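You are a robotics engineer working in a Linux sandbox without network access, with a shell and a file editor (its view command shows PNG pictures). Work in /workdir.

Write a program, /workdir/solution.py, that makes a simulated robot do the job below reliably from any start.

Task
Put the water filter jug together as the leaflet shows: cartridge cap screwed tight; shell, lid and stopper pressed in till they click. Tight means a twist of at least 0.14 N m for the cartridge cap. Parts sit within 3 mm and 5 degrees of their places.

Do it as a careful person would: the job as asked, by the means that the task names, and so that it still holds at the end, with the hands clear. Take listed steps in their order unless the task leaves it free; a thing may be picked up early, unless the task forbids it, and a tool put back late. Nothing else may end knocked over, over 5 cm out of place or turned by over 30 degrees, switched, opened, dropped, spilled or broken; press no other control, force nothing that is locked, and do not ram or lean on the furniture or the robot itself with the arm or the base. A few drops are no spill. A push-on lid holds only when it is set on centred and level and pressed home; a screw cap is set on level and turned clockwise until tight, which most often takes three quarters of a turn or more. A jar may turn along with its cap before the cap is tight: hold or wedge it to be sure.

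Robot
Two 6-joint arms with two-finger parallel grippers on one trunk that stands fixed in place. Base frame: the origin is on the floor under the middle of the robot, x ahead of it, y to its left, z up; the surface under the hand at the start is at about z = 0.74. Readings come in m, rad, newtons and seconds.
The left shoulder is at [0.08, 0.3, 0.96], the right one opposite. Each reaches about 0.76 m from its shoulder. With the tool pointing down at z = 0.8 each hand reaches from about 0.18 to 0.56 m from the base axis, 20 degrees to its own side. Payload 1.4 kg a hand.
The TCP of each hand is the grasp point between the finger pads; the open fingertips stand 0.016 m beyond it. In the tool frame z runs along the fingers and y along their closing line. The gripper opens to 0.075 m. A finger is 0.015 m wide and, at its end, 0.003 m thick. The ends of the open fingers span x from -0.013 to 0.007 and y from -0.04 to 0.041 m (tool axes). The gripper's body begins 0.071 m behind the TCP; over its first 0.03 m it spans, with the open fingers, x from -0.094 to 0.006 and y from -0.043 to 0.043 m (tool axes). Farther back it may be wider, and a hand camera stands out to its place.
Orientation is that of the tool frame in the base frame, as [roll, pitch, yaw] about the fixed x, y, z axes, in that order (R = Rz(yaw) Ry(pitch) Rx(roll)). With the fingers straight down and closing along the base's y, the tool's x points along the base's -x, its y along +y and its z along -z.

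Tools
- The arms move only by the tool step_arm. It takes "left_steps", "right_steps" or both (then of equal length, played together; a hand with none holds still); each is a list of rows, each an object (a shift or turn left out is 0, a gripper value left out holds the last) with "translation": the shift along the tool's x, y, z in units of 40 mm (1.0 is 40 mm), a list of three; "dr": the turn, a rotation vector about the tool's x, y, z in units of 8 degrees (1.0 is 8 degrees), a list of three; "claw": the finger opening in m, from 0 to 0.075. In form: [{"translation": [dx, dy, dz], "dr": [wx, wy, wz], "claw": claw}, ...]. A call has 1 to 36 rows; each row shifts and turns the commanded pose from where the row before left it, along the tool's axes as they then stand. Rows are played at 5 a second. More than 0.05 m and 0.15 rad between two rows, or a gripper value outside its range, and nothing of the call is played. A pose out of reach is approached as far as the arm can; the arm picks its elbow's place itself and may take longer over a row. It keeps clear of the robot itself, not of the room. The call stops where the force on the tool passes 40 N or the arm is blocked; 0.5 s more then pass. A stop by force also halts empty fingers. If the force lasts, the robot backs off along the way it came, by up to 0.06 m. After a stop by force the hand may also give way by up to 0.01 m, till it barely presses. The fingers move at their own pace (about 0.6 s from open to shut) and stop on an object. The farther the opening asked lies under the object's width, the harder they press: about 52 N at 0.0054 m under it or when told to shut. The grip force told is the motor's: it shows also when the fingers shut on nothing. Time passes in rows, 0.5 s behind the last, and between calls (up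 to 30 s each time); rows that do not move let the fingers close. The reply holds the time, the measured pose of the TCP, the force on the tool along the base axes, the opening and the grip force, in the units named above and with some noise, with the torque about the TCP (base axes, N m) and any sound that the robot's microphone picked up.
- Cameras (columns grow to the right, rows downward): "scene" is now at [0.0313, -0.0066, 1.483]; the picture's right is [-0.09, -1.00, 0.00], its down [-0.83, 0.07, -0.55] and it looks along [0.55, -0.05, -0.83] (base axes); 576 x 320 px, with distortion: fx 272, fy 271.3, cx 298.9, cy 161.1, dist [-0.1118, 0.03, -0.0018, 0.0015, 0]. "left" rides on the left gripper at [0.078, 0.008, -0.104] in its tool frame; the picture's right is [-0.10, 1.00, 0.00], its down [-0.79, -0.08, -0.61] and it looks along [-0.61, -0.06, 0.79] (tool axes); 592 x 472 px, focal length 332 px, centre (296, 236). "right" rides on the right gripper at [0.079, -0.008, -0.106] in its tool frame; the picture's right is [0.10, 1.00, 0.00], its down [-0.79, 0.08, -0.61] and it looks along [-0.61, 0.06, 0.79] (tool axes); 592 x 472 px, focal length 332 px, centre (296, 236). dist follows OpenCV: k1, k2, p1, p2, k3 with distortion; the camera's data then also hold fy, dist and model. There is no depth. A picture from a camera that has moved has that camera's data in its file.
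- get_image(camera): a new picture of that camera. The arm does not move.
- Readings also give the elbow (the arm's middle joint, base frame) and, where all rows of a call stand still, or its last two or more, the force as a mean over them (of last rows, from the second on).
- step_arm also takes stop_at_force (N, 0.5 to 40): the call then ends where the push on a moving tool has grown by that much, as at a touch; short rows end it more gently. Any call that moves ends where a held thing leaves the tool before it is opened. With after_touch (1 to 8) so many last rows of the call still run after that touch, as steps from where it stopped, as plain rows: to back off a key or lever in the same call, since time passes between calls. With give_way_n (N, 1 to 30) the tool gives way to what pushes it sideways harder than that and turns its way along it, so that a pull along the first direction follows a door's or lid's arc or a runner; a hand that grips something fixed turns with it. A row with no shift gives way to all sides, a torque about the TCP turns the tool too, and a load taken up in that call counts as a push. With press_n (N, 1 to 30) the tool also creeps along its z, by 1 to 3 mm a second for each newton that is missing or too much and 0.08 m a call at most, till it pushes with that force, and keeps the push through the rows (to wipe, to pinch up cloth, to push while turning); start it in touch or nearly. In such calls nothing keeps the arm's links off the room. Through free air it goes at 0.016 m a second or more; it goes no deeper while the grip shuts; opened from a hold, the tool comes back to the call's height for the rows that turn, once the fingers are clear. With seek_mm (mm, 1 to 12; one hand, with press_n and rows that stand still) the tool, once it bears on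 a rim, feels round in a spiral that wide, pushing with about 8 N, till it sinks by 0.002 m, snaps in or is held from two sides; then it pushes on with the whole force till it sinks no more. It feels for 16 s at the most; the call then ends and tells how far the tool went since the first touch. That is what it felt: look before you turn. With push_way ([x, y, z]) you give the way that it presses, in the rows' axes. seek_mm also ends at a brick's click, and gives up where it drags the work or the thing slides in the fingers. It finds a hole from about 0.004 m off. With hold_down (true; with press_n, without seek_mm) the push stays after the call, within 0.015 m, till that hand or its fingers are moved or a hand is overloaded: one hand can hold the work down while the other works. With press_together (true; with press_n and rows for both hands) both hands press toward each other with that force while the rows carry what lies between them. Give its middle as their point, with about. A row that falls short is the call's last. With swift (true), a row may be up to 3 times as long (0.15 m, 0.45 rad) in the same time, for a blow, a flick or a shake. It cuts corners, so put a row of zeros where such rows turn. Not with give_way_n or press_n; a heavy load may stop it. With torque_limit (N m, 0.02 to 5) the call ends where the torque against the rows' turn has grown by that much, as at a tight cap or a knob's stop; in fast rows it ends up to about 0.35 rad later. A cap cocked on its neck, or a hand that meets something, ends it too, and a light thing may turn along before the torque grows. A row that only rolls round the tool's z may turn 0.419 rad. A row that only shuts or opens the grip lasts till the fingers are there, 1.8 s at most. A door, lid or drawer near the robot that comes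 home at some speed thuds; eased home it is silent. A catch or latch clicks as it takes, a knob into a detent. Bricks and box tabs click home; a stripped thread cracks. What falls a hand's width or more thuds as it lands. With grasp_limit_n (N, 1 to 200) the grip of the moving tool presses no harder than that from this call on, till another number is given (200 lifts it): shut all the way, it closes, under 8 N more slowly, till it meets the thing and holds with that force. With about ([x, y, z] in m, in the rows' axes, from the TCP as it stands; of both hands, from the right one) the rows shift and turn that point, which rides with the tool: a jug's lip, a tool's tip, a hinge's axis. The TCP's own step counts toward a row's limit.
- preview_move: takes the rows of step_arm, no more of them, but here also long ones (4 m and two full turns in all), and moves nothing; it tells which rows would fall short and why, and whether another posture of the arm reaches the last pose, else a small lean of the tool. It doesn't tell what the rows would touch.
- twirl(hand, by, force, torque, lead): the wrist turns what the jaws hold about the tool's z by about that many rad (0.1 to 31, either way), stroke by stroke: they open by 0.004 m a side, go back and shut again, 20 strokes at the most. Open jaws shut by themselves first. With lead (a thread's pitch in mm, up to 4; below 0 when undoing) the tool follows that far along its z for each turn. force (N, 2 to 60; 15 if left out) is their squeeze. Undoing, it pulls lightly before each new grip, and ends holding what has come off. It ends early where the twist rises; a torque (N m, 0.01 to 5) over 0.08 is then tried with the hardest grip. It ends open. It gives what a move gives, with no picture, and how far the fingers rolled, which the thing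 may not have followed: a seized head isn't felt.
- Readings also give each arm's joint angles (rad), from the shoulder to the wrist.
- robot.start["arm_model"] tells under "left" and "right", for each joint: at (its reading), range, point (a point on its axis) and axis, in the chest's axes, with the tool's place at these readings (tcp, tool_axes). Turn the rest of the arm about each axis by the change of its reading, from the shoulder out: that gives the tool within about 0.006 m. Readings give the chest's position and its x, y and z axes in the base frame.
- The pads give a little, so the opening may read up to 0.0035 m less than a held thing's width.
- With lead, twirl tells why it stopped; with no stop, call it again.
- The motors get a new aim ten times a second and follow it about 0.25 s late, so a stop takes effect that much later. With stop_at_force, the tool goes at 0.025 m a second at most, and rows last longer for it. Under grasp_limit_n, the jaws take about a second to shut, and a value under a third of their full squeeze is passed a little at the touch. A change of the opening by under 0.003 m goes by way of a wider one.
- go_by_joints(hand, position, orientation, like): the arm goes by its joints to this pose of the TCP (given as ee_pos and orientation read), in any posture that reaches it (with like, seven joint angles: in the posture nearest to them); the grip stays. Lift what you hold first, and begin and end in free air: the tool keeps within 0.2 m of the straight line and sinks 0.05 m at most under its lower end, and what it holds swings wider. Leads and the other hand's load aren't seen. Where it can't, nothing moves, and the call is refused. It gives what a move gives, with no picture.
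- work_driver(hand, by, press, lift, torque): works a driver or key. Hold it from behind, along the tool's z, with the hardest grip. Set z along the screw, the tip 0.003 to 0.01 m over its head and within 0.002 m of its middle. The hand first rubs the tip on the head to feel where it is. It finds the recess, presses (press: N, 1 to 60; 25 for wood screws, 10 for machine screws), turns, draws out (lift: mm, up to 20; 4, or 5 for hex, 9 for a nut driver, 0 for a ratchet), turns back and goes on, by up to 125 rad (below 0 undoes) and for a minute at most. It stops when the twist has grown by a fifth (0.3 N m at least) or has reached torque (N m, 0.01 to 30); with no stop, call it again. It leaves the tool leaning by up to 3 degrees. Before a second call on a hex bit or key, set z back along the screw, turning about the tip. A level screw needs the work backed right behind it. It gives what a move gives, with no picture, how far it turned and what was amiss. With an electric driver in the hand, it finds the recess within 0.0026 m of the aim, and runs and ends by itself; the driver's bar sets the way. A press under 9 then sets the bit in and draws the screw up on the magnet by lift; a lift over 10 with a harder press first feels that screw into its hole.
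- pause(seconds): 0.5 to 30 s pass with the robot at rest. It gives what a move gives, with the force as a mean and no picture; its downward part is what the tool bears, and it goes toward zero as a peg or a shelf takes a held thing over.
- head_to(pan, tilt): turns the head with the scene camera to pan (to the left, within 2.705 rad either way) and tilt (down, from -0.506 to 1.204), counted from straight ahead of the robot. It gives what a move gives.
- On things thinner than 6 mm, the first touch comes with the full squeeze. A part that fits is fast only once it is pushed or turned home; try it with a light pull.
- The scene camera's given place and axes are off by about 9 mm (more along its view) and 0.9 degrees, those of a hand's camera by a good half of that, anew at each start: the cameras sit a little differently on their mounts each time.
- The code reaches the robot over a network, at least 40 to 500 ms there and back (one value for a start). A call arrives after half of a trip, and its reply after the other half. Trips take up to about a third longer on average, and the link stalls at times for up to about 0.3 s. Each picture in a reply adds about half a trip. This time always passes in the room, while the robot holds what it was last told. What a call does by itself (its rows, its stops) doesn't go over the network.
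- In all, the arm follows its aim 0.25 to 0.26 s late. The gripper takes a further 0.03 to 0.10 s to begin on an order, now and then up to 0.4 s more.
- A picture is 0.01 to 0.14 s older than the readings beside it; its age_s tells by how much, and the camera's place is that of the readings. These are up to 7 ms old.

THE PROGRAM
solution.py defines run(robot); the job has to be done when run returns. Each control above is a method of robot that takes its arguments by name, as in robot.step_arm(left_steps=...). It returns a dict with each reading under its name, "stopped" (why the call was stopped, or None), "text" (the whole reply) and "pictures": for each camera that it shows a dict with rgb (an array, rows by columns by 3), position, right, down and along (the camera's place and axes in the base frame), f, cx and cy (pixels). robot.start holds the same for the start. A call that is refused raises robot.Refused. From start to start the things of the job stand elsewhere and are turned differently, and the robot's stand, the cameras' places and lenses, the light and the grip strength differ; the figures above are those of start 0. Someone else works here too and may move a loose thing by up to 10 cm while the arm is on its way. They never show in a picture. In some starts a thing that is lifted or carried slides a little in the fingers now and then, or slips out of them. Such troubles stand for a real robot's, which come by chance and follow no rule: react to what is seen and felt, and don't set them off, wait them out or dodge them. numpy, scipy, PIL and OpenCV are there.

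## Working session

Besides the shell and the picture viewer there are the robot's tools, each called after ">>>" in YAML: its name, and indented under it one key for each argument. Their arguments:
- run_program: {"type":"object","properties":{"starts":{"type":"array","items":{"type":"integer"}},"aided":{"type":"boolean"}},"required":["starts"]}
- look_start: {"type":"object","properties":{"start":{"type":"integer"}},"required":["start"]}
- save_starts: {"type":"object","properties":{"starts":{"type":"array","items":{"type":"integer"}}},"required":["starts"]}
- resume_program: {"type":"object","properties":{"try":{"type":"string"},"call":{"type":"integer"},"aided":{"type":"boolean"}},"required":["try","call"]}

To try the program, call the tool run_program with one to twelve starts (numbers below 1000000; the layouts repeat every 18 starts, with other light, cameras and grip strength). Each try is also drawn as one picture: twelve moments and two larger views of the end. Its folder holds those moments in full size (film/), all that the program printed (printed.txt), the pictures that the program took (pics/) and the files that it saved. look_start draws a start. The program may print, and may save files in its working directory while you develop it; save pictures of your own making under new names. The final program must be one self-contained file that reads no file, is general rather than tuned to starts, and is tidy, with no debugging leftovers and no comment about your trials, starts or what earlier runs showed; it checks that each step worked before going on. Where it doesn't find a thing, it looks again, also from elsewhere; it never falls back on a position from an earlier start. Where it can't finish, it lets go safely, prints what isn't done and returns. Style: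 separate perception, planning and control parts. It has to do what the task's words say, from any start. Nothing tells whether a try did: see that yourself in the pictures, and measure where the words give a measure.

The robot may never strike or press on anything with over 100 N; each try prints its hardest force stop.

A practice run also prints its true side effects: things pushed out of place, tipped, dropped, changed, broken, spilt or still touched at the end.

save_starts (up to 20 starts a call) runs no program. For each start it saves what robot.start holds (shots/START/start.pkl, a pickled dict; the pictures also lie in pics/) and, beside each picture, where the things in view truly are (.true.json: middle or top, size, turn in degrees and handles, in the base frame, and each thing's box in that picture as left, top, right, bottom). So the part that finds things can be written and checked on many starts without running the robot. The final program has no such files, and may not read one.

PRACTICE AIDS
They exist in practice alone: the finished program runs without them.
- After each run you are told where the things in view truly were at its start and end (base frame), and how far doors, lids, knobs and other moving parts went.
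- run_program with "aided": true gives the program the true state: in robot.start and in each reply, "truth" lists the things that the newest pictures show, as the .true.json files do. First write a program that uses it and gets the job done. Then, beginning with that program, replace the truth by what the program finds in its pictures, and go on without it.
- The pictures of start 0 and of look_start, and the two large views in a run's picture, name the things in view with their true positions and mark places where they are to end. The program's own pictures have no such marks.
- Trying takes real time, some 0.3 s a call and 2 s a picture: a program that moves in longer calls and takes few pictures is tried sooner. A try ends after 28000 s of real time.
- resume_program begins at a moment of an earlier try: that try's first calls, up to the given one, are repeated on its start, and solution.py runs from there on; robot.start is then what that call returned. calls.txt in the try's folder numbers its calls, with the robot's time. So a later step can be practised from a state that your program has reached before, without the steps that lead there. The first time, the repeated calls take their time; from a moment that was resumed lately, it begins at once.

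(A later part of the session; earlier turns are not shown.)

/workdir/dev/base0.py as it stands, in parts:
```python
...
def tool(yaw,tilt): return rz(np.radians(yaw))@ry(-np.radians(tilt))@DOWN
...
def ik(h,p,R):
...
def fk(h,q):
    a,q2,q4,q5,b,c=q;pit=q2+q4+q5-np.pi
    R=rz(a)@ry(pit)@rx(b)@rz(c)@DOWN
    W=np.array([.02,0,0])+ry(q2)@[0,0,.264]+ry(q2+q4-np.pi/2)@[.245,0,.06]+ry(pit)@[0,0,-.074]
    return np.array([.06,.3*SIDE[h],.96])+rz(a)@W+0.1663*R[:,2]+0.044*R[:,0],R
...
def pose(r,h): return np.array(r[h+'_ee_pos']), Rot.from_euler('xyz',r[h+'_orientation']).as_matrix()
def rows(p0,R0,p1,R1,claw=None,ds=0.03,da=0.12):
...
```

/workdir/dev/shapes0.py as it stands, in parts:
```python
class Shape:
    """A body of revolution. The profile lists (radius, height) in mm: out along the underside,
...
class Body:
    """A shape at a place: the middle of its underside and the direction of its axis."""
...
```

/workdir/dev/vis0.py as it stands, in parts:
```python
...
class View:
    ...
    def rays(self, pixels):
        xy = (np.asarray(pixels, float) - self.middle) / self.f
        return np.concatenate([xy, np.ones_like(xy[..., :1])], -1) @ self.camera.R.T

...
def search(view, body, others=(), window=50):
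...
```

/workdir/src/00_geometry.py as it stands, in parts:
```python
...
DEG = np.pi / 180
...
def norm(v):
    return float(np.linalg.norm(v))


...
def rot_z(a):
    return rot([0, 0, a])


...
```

```bash
cd /workdir && cat runs/005_start0/log.txt; head -18 runs/005_start10/log.txt
```

```text
wait [-1.1 -0.3 -2.8] [-0.8  0.9 -2.6] [-0.8  1.  -2.6] [-0.8  1.  -2.6] [-0.8  1.  -2.6] [-0.9  1.  -2.5]
wait [-2.8  1.2  4.9] [-2.9  1.3  5. ] [-2.8  1.2  5. ] [-2.8  1.2  5. ] [-2.8  1.2  5. ] [-2.7  1.2  5. ]
wait [ 2.1  0.1 -3.5] [ 2.1  0.1 -3.7] [ 2.1  0.1 -3.7] [ 2.1 -0.  -3.7] [ 2.  -0.  -3.7] [ 2.  -0.  -3.7]
g.5 [ 1.8  0.5 -2. ] [ 0.7  0.  -0.8] [ 0.7  0.  -0.7] [0.2 0.2 2.1] [ 0.4 -1.2  1.6] [-0.6 -0.4  0.6]
g.5 [ 0.9 -1.2  1. ] [-0.3 -0.4 -0.6] [-0.3  0.5 -0.4] [-0.4  0.5 -0.4] [-0.5  0.1 -0.2] [-0.5  0.  -0.4]
g.5 [ 0.6 -0.2  3.2] [0.8 0.  3.5] [-0.2 -0.2  1.1] [-0.2 -0.2  1.2] [ 0.3 -0.2 -0.2] [ 0.3  0.2 -2.5]
g.8 [-0.7 -0.9 -4. ] [ 0.8 -0.4  1.2] [0.7 0.8 0.3] [-0.6  0.6  0.6] [-0.7  0.5  0.4] [-0.7  0.2  0.2]
g.8 [-0.5 -0.4  5.2] [ 0.2 -0.3 -0.3] [ 1.  -0.6 -1.3] [-0.3 -0.2 -1.1] [-0.1  0.3 -1. ] [1.3 0.4 1.7]
g.8 [-0.8 -1.1 -3.6] [-1.  -0.7 -0.8] [ 0.8  0.  -0. ] [ 0.   0.2 -0. ] [ 0.   0.  -0.2] [-0.7  0.7  0.4]
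g1 [2.4 0.1 0.8] [-0.1  0.3 -1.5] [-1.6  0.3 -1.7] [-1.2  0.3  1. ] [ 0.1 -0.3  2.4] [ 0.1  0.1 -0.6]
g1 [ 1.1 -2.3  4.3] [-0.3 -0.9 -1.1] [0.4 1.3 1.1] [0.1 0.4 0.1] [-0.9 -0.3 -4.2] [0.3 0.2 0.4]
g1 [0.9 2.1 0.5] [-0.2 -0.5 -1.2] [-0.3 -0.4 -1.1] [-0.   0.5  0.5] [0.2 0.1 0.1] [-0.  -0.9  0.9]
pos.7 [-1.5  0.4  4.2] [-0.7  0.1  2.1] [0.3 0.1 0.9] [ 0.1 -0.5  0.2] [ 0.1 -0.2  0.1] [-0.2  0.3  0.3]
pos.7 [ 0.8 -0.7 -1.6] [ 0.2 -0.1 -1.7] [-0.1 -0.3 -1.6] [ 0.5 -0.8  0.2] [ 0.6 -0.3  0.2] [ 0.   0.2 -0.6]
pos.7 [-1.3  1.1 -3.8] [-0.9  0.8 -2.4] [0.2 0.  0.6] [0.3 0.4 0.5] [0.2 0.1 0.7] [ 0.2 -0.2  0.6]
slow [-0.5 -0.6 -0.5] [-0.9  0.2 -0.3] [-0.9  0.6 -0.3] [-0.5 -1.8  3. ] [ 1. -0.  4.] [-0.4 -0.  -0.4]
slow [1.4 1.1 0.5] [0.4 0.1 0.3] [0.8 0.8 0.2] [ 0.5 -0.5  0.2] [-0.1 -1.3 -0.5] [-1.  -0.6 -1.6]
slow [-0.9  1.  -4.1] [-0.   0.9  0. ] [0.7 0.8 0.3] [0.5 0.3 0.8] [0.5 0.3 0.8] [ 0.3 -1.   0.3]
start 139.0 [2.4 1.1 1.4] [-0.   0.2  0.1] [1.2, 1.0, 2.0] None None []
press2 141.9 [  2.4   0.2 -24.8] [-0.   0.2  0.1] [-1.6, -0.2, 4.2] [-0.66, 0.48, 2.44] None []
  after 143.8 [  2.4   0.3 -24.8] [-0.   0.2  0.1] [-1.0, 0.3, 3.0] [-0.82, 0.55, 3.41] None []
press2 146.7 [  2.4   0.3 -25. ] [-0.   0.2  0.1] [-2.0, 1.0, 5.8] [-2.05, 0.56, 5.3] None []
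  after 148.6 [  2.4   0.3 -25. ] [-0.   0.2  0.1] [-2.2, 0.8, 4.9] [-1.96, 0.71, 5.3] None []
press5 151.5 [  2.5   0.7 -25.3] [-0.   0.2  0.1] [-2.5, 1.5, 7.4] [-2.69, 0.69, 7.37] None []
  after 153.4 [  2.5   0.7 -25.3] [-0.   0.2  0.1] [-2.3, 0.9, 6.9] [-2.85, 0.75, 7.64] None []
press10 156.3 [  2.3   0.9 -25.7] [-0.   0.2  0.1] [-5.0, 1.2, 11.5] [-5.33, 1.33, 11.41] None []
  after 158.2 [  2.3   0.9 -25.7] [-0.   0.2  0.1] [-4.1, 2.0, 11.6] [-5.36, 1.47, 11.74] None []
press20 161.1 [  2.3   0.6 -27.3] [-0.   0.2  0.1] [-10.0, 2.6, 21.3] [-9.79, 2.37, 19.57] None []
  after 163.0 [  2.3   0.6 -27.3] [-0.   0.2  0.1] [-10.5, 3.8, 20.5] [-10.67, 2.59, 20.56] None []
press30 166.0 [  2.6   0.6 -28.6] [-0.2 -0.3  0. ] [-15.0, 2.8, 29.8] [-14.97, 3.88, 28.62] None []
  after 167.8 [  2.6   0.6 -28.6] [-0.2 -0.3  0. ] [-13.8, 3.3, 29.8] [-14.81, 4.01, 30.0] None []
up20 169.1 [  2.2  -0.3 -26.8] [-0.2 -0.3  0.1] [-7.3, 1.8, 19.7] None None []
stop5 171.1 [ -0.2   1.3 -24.3] [-0.4 -0.8  0. ] [0.7, 0.6, 2.5] None stopped in row 5 (right hand): the force on the tool changed by as much as was asked; the commanded pose now lies on the row's line, as far along as the tool got ["stopped in row 5 (right hand): the force on the tool changed by as much as was asked; the commanded pose now lies on the row's line, as far along as the tool got"]
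up5 172.2 [ -0.4   1.3 -23.8] [-0.4 -0.7  0. ] [2.4, -1.1, -0.8] None None []
dn2 173.7 [ -0.4   1.3 -24.2] [-0.4 -0.6  0. ] [1.0, -0.1, 3.3] [0.26, -0.09, 3.91] None []
dn2 175.2 [ -0.5   1.3 -24.4] [-0.3 -0.6  0.1] [0.5, 0.2, 3.6] [0.47, -0.01, 5.03] None []
dn2 176.8 [ -0.5   1.3 -24.4] [-0.4 -0.6  0. ] [0.7, 0.1, 3.8] [-0.01, 0.15, 4.55] None []
dn2 178.3 [ -0.5   1.2 -24.7] [-0.3 -0.6  0.1] [-0.2, 0.0, 6.2] [-0.82, 0.23, 6.29] None []
dn2 179.9 [ -0.5   1.3 -24.8] [-0.4 -0.6  0. ] [-0.8, 0.2, 5.8] [-1.19, 0.68, 6.79] None []
dn2 181.5 [ -0.6   1.6 -25.1] [-0.4 -0.6  0. ] [-1.2, 1.1, 6.8] [-1.42, 0.64, 7.47] None []
dn2 183.0 [ -0.6   1.5 -25.3] [-0.4 -0.6  0. ] [-2.2, 0.4, 8.4] [-2.13, 0.61, 8.31] None []
dn2 184.5 [ -0.6   1.5 -25.5] [-0.4 -0.6  0. ] [-2.6, 0.5, 9.1] [-2.32, 0.76, 9.29] None []
dn2 186.3 [ -0.6   1.5 -25.6] [-0.4 -0.6  0. ] [-2.6, 1.0, 9.4] [-2.87, 0.68, 10.2] None []
dn2 187.9 [ -0.6   1.5 -25.8] [-0.4 -0.6  0. ] [-3.8, 0.8, 10.0] [-3.92, 0.87, 11.58] None []
up40 189.6 [-1.7  1.6 -7.1] [-0.3 -0.6  0.2] [0.0, 0.4, -1.1] None None []
wait [-0.7  1.4 -2.5] [-0.6  1.4 -2.4] [-0.6  1.4 -2.4] [-0.5  1.4 -2.3] [-0.5  1.4 -2.2] [-0.5  1.5 -2.2]
wait [-1.8  1.1  4. ] [-1.9  1.1  4.3] [-1.9  1.1  4.2] [-1.9  1.   4.2] [-1.9  1.   4.2] [-1.8  1.   4.2]
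wait [ 3.4 -1.8 -2.3] [ 3.5 -1.9 -2.4] [ 3.4 -1.9 -2.4] [ 3.4 -1.9 -2.5] [ 3.4 -1.9 -2.5] [ 3.3 -2.  -2.5]
g.5 [ 0.   0.5 -0.1] [-1.4  0.9  0.6] [-0.8  0.2  2.4] [-0.7 -0.1  1.9] [-0.7  0.3  1.5] [-0.8 -0.2  1.8]
g.5 [ 0.9 -0.9 -4.4] [ 0.2 -0.8 -4.3] [ 1.  0. -1.] [-0.2 -1.4 -1.4] [ 0.1  0.7 -0.5] [ 0.1  0.5 -0.7]
g.5 [-1.   0.1  4.8] [ 0.1 -0.1  2.5] [ 0.  -0.5  2.6] [ 0.2 -0.6  2.4] [-0.4 -0.5  0.9] [-0.4 -0.5  0.8]
g.8 [ 0.1  0.3 -8.8] [ 0.9 -0.8 -0.4] [-0.2  0.4  0.9] [-0.2  0.5  0.1] [-0.4  0.6 -0.2] [-0.6 -0.1  0.3]
g.8 [0.7 0.9 5.7] [0.4 0.1 0.4] [0.1 0.  0.5] [-0.3  1.  -1. ] [ 0.3 -0.5 -0.9] [ 0.7 -0.8 -1.8]
g.8 [ 0.5 -1.3 -1.4] [-1.4 -0.5 -1.1] [-1.1  0.4 -1.1] [-0.3  0.9 -0.4] [ 0.4 -0.1  1.3] [ 0.4 -0.5  2.6]
g1 [ 2.7  0.5 -1.2] [-1.2  1.6 -1.6] [-1.1 -0.1  0.4] [-1.  -1.1  1.5] [ 1.1 -0.7  0.9] [ 0.7 -0.3  0.2]
g1 [-1.   0.4  1.9] [ 0.2  0.1 -0.5] [ 0.2 -0.  -0.4] [-0.6 -0.2 -1.1] [-0.5  0.6 -0.9] [ 0.4 -1.2  1.5]
g1 [ 0.3  1.5 -1.1] [ 0.1  0.5 -1.3] [-0.2 -0.9 -1.4] [-0.4 -0.2 -0.8] [0.6 0.  1.8] [0.6 0.  1.2]
pos.7 [-1.7  0.8  3.6] [-0.2  0.6  2.1] [-0.1  0.2  0.6] [ 0.1 -0.   0.3] [ 0.1 -0.   0.2] [ 0.1 -0.   0.2]
pos.7 [-0.3 -1.4 -3.9] [-0.1 -0.9 -1.6] [ 0.2  0.1 -0.9] [ 0.3 -0.1 -0. ] [ 0.4 -0.1  0.1] [ 0.4 -0.1  0.1]
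pos.7 [-0.9  1.1 -4. ] [ 0.1  0.6 -1.6] [-0.1 -0.2  0.3] [-0.   0.7  0.1] [-0.1  0.2  0.1] [-0.   0.4 -0.1]
slow [-0.1 -0.6  1. ] [-0.6 -0.4 -0.2] [-0.6 -0.6  0.2] [ 0.4 -0.4  0.3] [-0.1 -0.7  0.3] [ 0.1 -0.1  0.3]
slow [1.  1.  3.4] [0.9 0.6 2.9] [ 0.3 -0.5  1.4] [-0.  -0.2 -0.9] [ 0.4  0.1 -0.5] [ 0.3 -0.1 -0.7]
slow [-1.   0.6 -5.1] [-0.7  0.8 -1.2] [-0.1  0.8  0.3] [-0.1  0.8  0.1] [-0.1 -0.   0. ] [-0.1 -0.   0. ]
```

View /workdir/tmp/a.png

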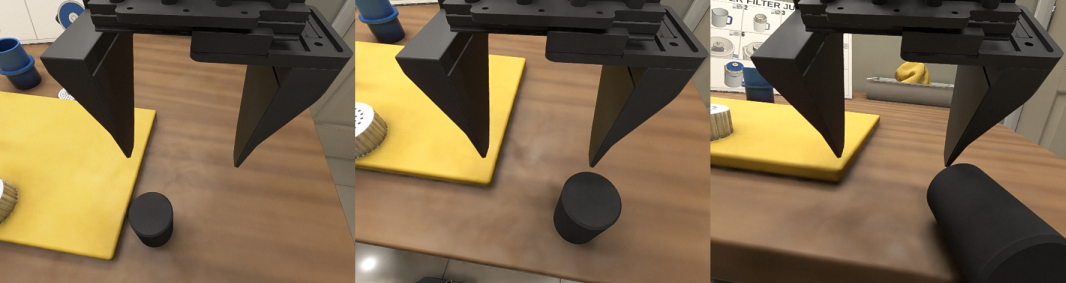

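```bash
cd /workdir && cat > dev/exp3.py <<'E'
def run(robot):
    S={'r':robot.start};rng=np.random.default_rng(0);D=[]
    for h,P,yaw in (('right',np.array([.50,-.42,.80]),-10),('left',np.array([.36,.25,.81]),-5)):
        cmd=list(pose(S['r'],h))
        def go(p,R,claw=None):
            S['r']=robot.step_arm(**{h+'_steps':rows(*cmd,p,R,claw,ds=.015)+[{}]*4});cmd[:]=p,R
        R=tool(yaw,25);go(P+[0,0,.08],R,0.);go(P,R);P=P-[0,0,.08]
        go(P,R)
        for k in range(25):
            p=P+rng.uniform(-.008,.008,3);Q=Rot.from_rotvec(rng.uniform(-.02,.02,3)).as_matrix()@R
            go(p,Q);D.append((h,p,Q,{k:v for k,v in S['r'].items() if k not in('pictures','truth')}))
        go(P+[0,0,.12],R)
    pickle.dump(D,open('d.pkl','wb'))
E
cat dev/base0.py dev/exp3.py > solution.py
cat > tmp/t.py <<'E'
exec(open('dev/base0.py').read())
np.set_printoptions(precision=2,suppress=True,linewidth=150)
def jac(h,q):
    p,R=fk(h,q);J=[]
    for e in np.eye(6):
        p2,R2=fk(h,q+1e-5*e);J.append(np.r_[p2-p,Rot.from_matrix(R2@R.T).as_rotvec()]/1e-5)
    return np.array(J).T
for s in (0,9):
  D=pickle.load(open(f'runs/006_start{s}/d.pkl','rb'))
  for h in SIDE:
    X=[];Y=[]
    for hh,p,Q,r in D:
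        if hh!=h: continue
        q=ik(h,*pose(r,h))[0];X.append(ik(h,p,Q)[0]-q);Y.append(-jac(h,q).T@np.r_[r[h+'_mean force'],r[h+'_wrist_torque']])
    X=np.array(X);Y=np.array(Y);K=[np.polyfit(X[:,i],Y[:,i],1) for i in range(6)]
    print(s,h,np.array(K).T.round(2).tolist(),np.array([np.std(Y[:,i]-np.polyval(K[i],X[:,i])) for i in range(6)]),Y.std(0))
E
```

```text
(no output)
```

>>> run_program:
  starts: [0,9]
  aided: true

```text
start 0: the program ran to its end; ended at 124 s after 58 calls; force stops 1, the hardest at 56 N; side effects: none; picture: runs/006_start0/film.png
truly, at the start (base frame, m): filter tank middle [0.462, 0.239, 0.792], turned 175.0 degrees; carbon block middle [0.373, -0.276, 0.771], turned 171.0 degrees; filter screen middle [0.58, -0.069, 0.75], turned 124.0 degrees; cartridge shell middle [0.598, 0.028, 0.777], turned 41.0 degrees; cartridge cap middle [0.363, -0.081, 0.769], turned 75.0 degrees; tank lid middle [0.499, 0.416, 0.77], turned -107.0 degrees; filler stopper middle [0.297, 0.349, 0.754], turned -112.0 degrees; filter jug middle [0.442, 0.065, 0.841], turned -90.0 degrees; filter board middle [0.442, 0.09, 0.748], turned -90.0 degrees; red napkin middle [0.703, 0.562, 0.775], its own corners [[0.661, 0.551, 0.753], [0.752, 0.497, 0.746], [0.83, 0.563, 0.763], [0.657, 0.668, 0.745]], 40% lying open
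truly, at the end (base frame, m): filter tank middle [0.464, 0.239, 0.792], turned 175.0 degrees; carbon block middle [0.373, -0.276, 0.771], turned 171.0 degrees; filter screen middle [0.58, -0.069, 0.75], turned 124.0 degrees; cartridge shell middle [0.598, 0.028, 0.777], turned 41.0 degrees; cartridge cap middle [0.363, -0.081, 0.769], turned 75.0 degrees; tank lid middle [0.499, 0.416, 0.77], turned -107.0 degrees; filler stopper middle [0.297, 0.349, 0.754], turned -112.0 degrees; filter jug middle [0.442, 0.065, 0.841], turned -90.0 degrees; filter board middle [0.442, 0.09, 0.748], turned -90.0 degrees

start 9: the program ran to its end; ended at 121 s after 58 calls; force stops 1, the hardest at 49 N; side effects: none; picture: runs/006_start9/film.png
truly, at the start (base frame, m): filter tank middle [0.472, 0.245, 0.792], turned -90.0 degrees; carbon block middle [0.285, -0.006, 0.761], turned 88.0 degrees; filter screen middle [0.461, -0.276, 0.75], turned -151.0 degrees; cartridge shell middle [0.594, -0.125, 0.777], turned -166.0 degrees; cartridge cap middle [0.35, -0.171, 0.769], turned -7.0 degrees; tank lid middle [0.388, 0.43, 0.768], turned -92.0 degrees; filler stopper middle [0.303, 0.141, 0.754], turned -178.0 degrees; filter jug middle [0.442, 0.065, 0.841], turned -90.0 degrees; filter board middle [0.442, 0.09, 0.748], turned -90.0 degrees; filter leaflet middle [0.786, 0.2, 0.873], turned -70.0 degrees; red napkin middle [0.703, 0.562, 0.775], its own corners [[0.661, 0.551, 0.753], [0.752, 0.497, 0.746], [0.83, 0.563, 0.763], [0.657, 0.668, 0.745]], 40% lying open
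truly, at the end (base frame, m): filter tank middle [0.472, 0.245, 0.792], turned -90.0 degrees; carbon block middle [0.285, -0.006, 0.761], turned 88.0 degrees; filter screen middle [0.461, -0.276, 0.75], turned -151.0 degrees; cartridge shell middle [0.594, -0.125, 0.777], turned -166.0 degrees; cartridge cap middle [0.35, -0.171, 0.769], turned -7.0 degrees; tank lid middle [0.388, 0.43, 0.768], turned -92.0 degrees; filler stopper middle [0.303, 0.141, 0.754], turned -178.0 degrees; filter jug middle [0.442, 0.065, 0.841], turned -90.0 degrees; filter board middle [0.442, 0.09, 0.748], turned -90.0 degrees; filter leaflet middle [0.786, 0.2, 0.873], turned -70.0 degrees
```

```bash
cd /workdir && python3 tmp/t.py
```

```text
0 left [[43.37, 64.74, 83.98, 10.05, 10.99, 3.49], [0.19, -10.01, -2.6, 1.95, -0.05, -0.02]] [0.14 0.43 0.51 0.45 0.08 0.03] [0.23 1.39 0.82 0.49 0.13 0.04]
0 right [[68.37, 68.46, 88.81, 18.43, 9.18, 7.58], [0.04, 0.74, -0.26, 0.87, -0.03, 0.02]] [0.12 0.68 0.51 0.49 0.1  0.03] [0.33 1.14 0.88 0.64 0.13 0.06]
9 left [[41.78, 58.91, 67.74, 4.47, 7.81, 2.94], [-0.02, -10.72, -1.44, 0.89, -0.07, 0.01]] [0.17 0.54 0.51 0.44 0.12 0.04] [0.25 1.21 0.78 0.45 0.13 0.05]
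9 right [[78.66, 60.89, 81.68, 16.93, 7.29, 6.21], [-0.07, 1.46, -0.13, 0.82, -0.02, 0.01]] [0.14 0.74 0.64 0.55 0.1  0.03] [0.34 1.09 0.97 0.68 0.12 0.06]
```

```bash
cd /workdir && cat >> tmp/t.py <<'E'
for s in (0,9):
    D=pickle.load(open(f'runs/006_start{s}/d.pkl','rb'));h='right';A=[];Y=[];X=[]
    for hh,p,Q,r in D:
        if hh!=h: continue
        q=ik(h,*pose(r,h))[0];dq=ik(h,p,Q)[0]-q;X.append(dq);A.append(-np.linalg.inv(jac(h,q).T)*dq);Y.append(np.r_[r[h+'_mean force'],r[h+'_wrist_torque']])
    A=np.array(A);Y=np.array(Y);print('dq',np.mean(X,0)*100,np.std(X,0)*100,'W',Y.mean(0),Y.std(0))
    for K in ([80,80,80,10,10,10],[80,80,80,40,10,10],np.linalg.lstsq(A[:,:3].reshape(-1,6),Y[:,:3].ravel(),rcond=None)[0]):
        e=A@K-Y;print(np.array(K),e.mean(0),e.std(0))
E
python3 tmp/t.py | tail -8
```

```text
dq [  0.19   8.89   2.01 -10.32   0.6    0.12] [0.44 1.33 0.8  2.23 0.89 0.75] W [-8.52  1.96 20.    0.05  0.19 -0.01] [2.86 1.2  3.32 0.04 0.04 0.03]
[80 80 80 10 10 10] [-0.37  0.16  0.71 -0.06 -0.04 -0.  ] [2.71 0.85 0.64 0.34 1.   0.07]
[80 80 80 40 10 10] [ 7.72 -2.4   9.64  1.43  5.41  0.15] [3.22 1.04 1.85 0.41 1.38 0.09]
[53.63 67.84 35.3  17.61 -9.58 13.64] [-0.14  0.04 -0.05  0.26  0.7   0.07] [1.45 0.41 0.82 0.22 0.54 0.11]
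dq [  0.26   8.73   2.02 -10.85   0.16   0.39] [0.4  1.32 0.9  2.35 0.94 0.83] W [-8.35  1.98 19.85  0.05  0.17 -0.  ] [2.98 1.32 3.14 0.05 0.06 0.04]
[80 80 80 10 10 10] [ 0.04 -0.14  0.73  0.03  0.12 -0.01] [3.28 0.88 0.7  0.34 1.12 0.07]
[80 80 80 40 10 10] [ 8.56 -2.88 10.11  1.6   5.84  0.17] [4.15 1.16 1.99 0.48 1.67 0.09]
[59.59 67.4  30.58 17.3  -4.23 13.49] [-0.19 -0.02 -0.11  0.22  0.78  0.01] [1.85 0.54 0.79 0.19 0.6  0.1 ]
```

```bash
cd /workdir && cat > tmp/t.py <<'E'
import pickle
for f in ('src/00_geometry.py','dev/shapes0.py','dev/vis0.py'): exec(open(f).read())
np.set_printoptions(precision=3,suppress=True,linewidth=150)
c=pickle.load(open('shots/9/start.pkl','rb'))['pictures']['scene']
K=np.array([[c['f'],0,c['cx']],[0,c['fy'],c['cy']],[0,0,1]]);R=np.c_[c['right'],c['down'],c['along']]
def ray(u,v): return R@np.r_[cv2.undistortPoints(np.array([[[u,v]]],float),K,c['dist']).ravel(),1]
for uv,z in (((99,286),.893),((495,313),.893),((300,189),.893),((300,171),.74),((168,139),.756),((383,150),.756),((381,91),.756)):
    d=ray(*uv);print(uv,c['position']+d*(z-c['position'][2])/d[2])
print({(pickle.load(open(f'shots/{s}/start.pkl','rb'))['pictures']['scene'].get('model')) for s in range(18)})
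sh=pickle.load(open('runs/004_start0/shots.pkl','rb'))
J=Shape('jug','glass',[(0,0),(60.2,0),(64.5,170),(61.9,170),(57.2,4,0),(0,4)])
v=View(sh[10][2]);v.free[350:]=0;q,b=search(v,Body(J,[.446,.1,.762]));print(q,b.foot,b.axis)
n=rot_z(6*DEG)@[1,0,0]
for uv in ((360,258),(392,282),(396,300),(368,362),(340,348)):
    d=v.rays([591-uv[0],471-uv[1]]);p=v.camera.p+d*((b.foot-v.camera.p)@n)/(d@n)-b.foot;z=p@b.axis;print(norm(p-z*b.axis),z)
E
python3 tmp/t.py
```

```text
(99, 286) [-0.058  0.427  0.893]
(495, 313) [-0.066 -0.404  0.893]
(300, 189) [0.184 0.009 0.893]
(300, 171) [0.284 0.013 0.74 ]
(168, 139) [0.363 0.432 0.756]
(383, 150) [ 0.358 -0.234  0.756]
(381, 91) [ 0.577 -0.244  0.756]
{'radial'}
0.41754159593400497 [0.446 0.109 0.76 ] [-0.005 -0.057  0.998]
0.06751443052324112 0.1447790794634533
0.09646281473224452 0.14155171416488574
0.10372892578263702 0.12822469618328705
0.10090073568452779 0.04012537304223899
0.07100490788081966 0.027950994165447145
```

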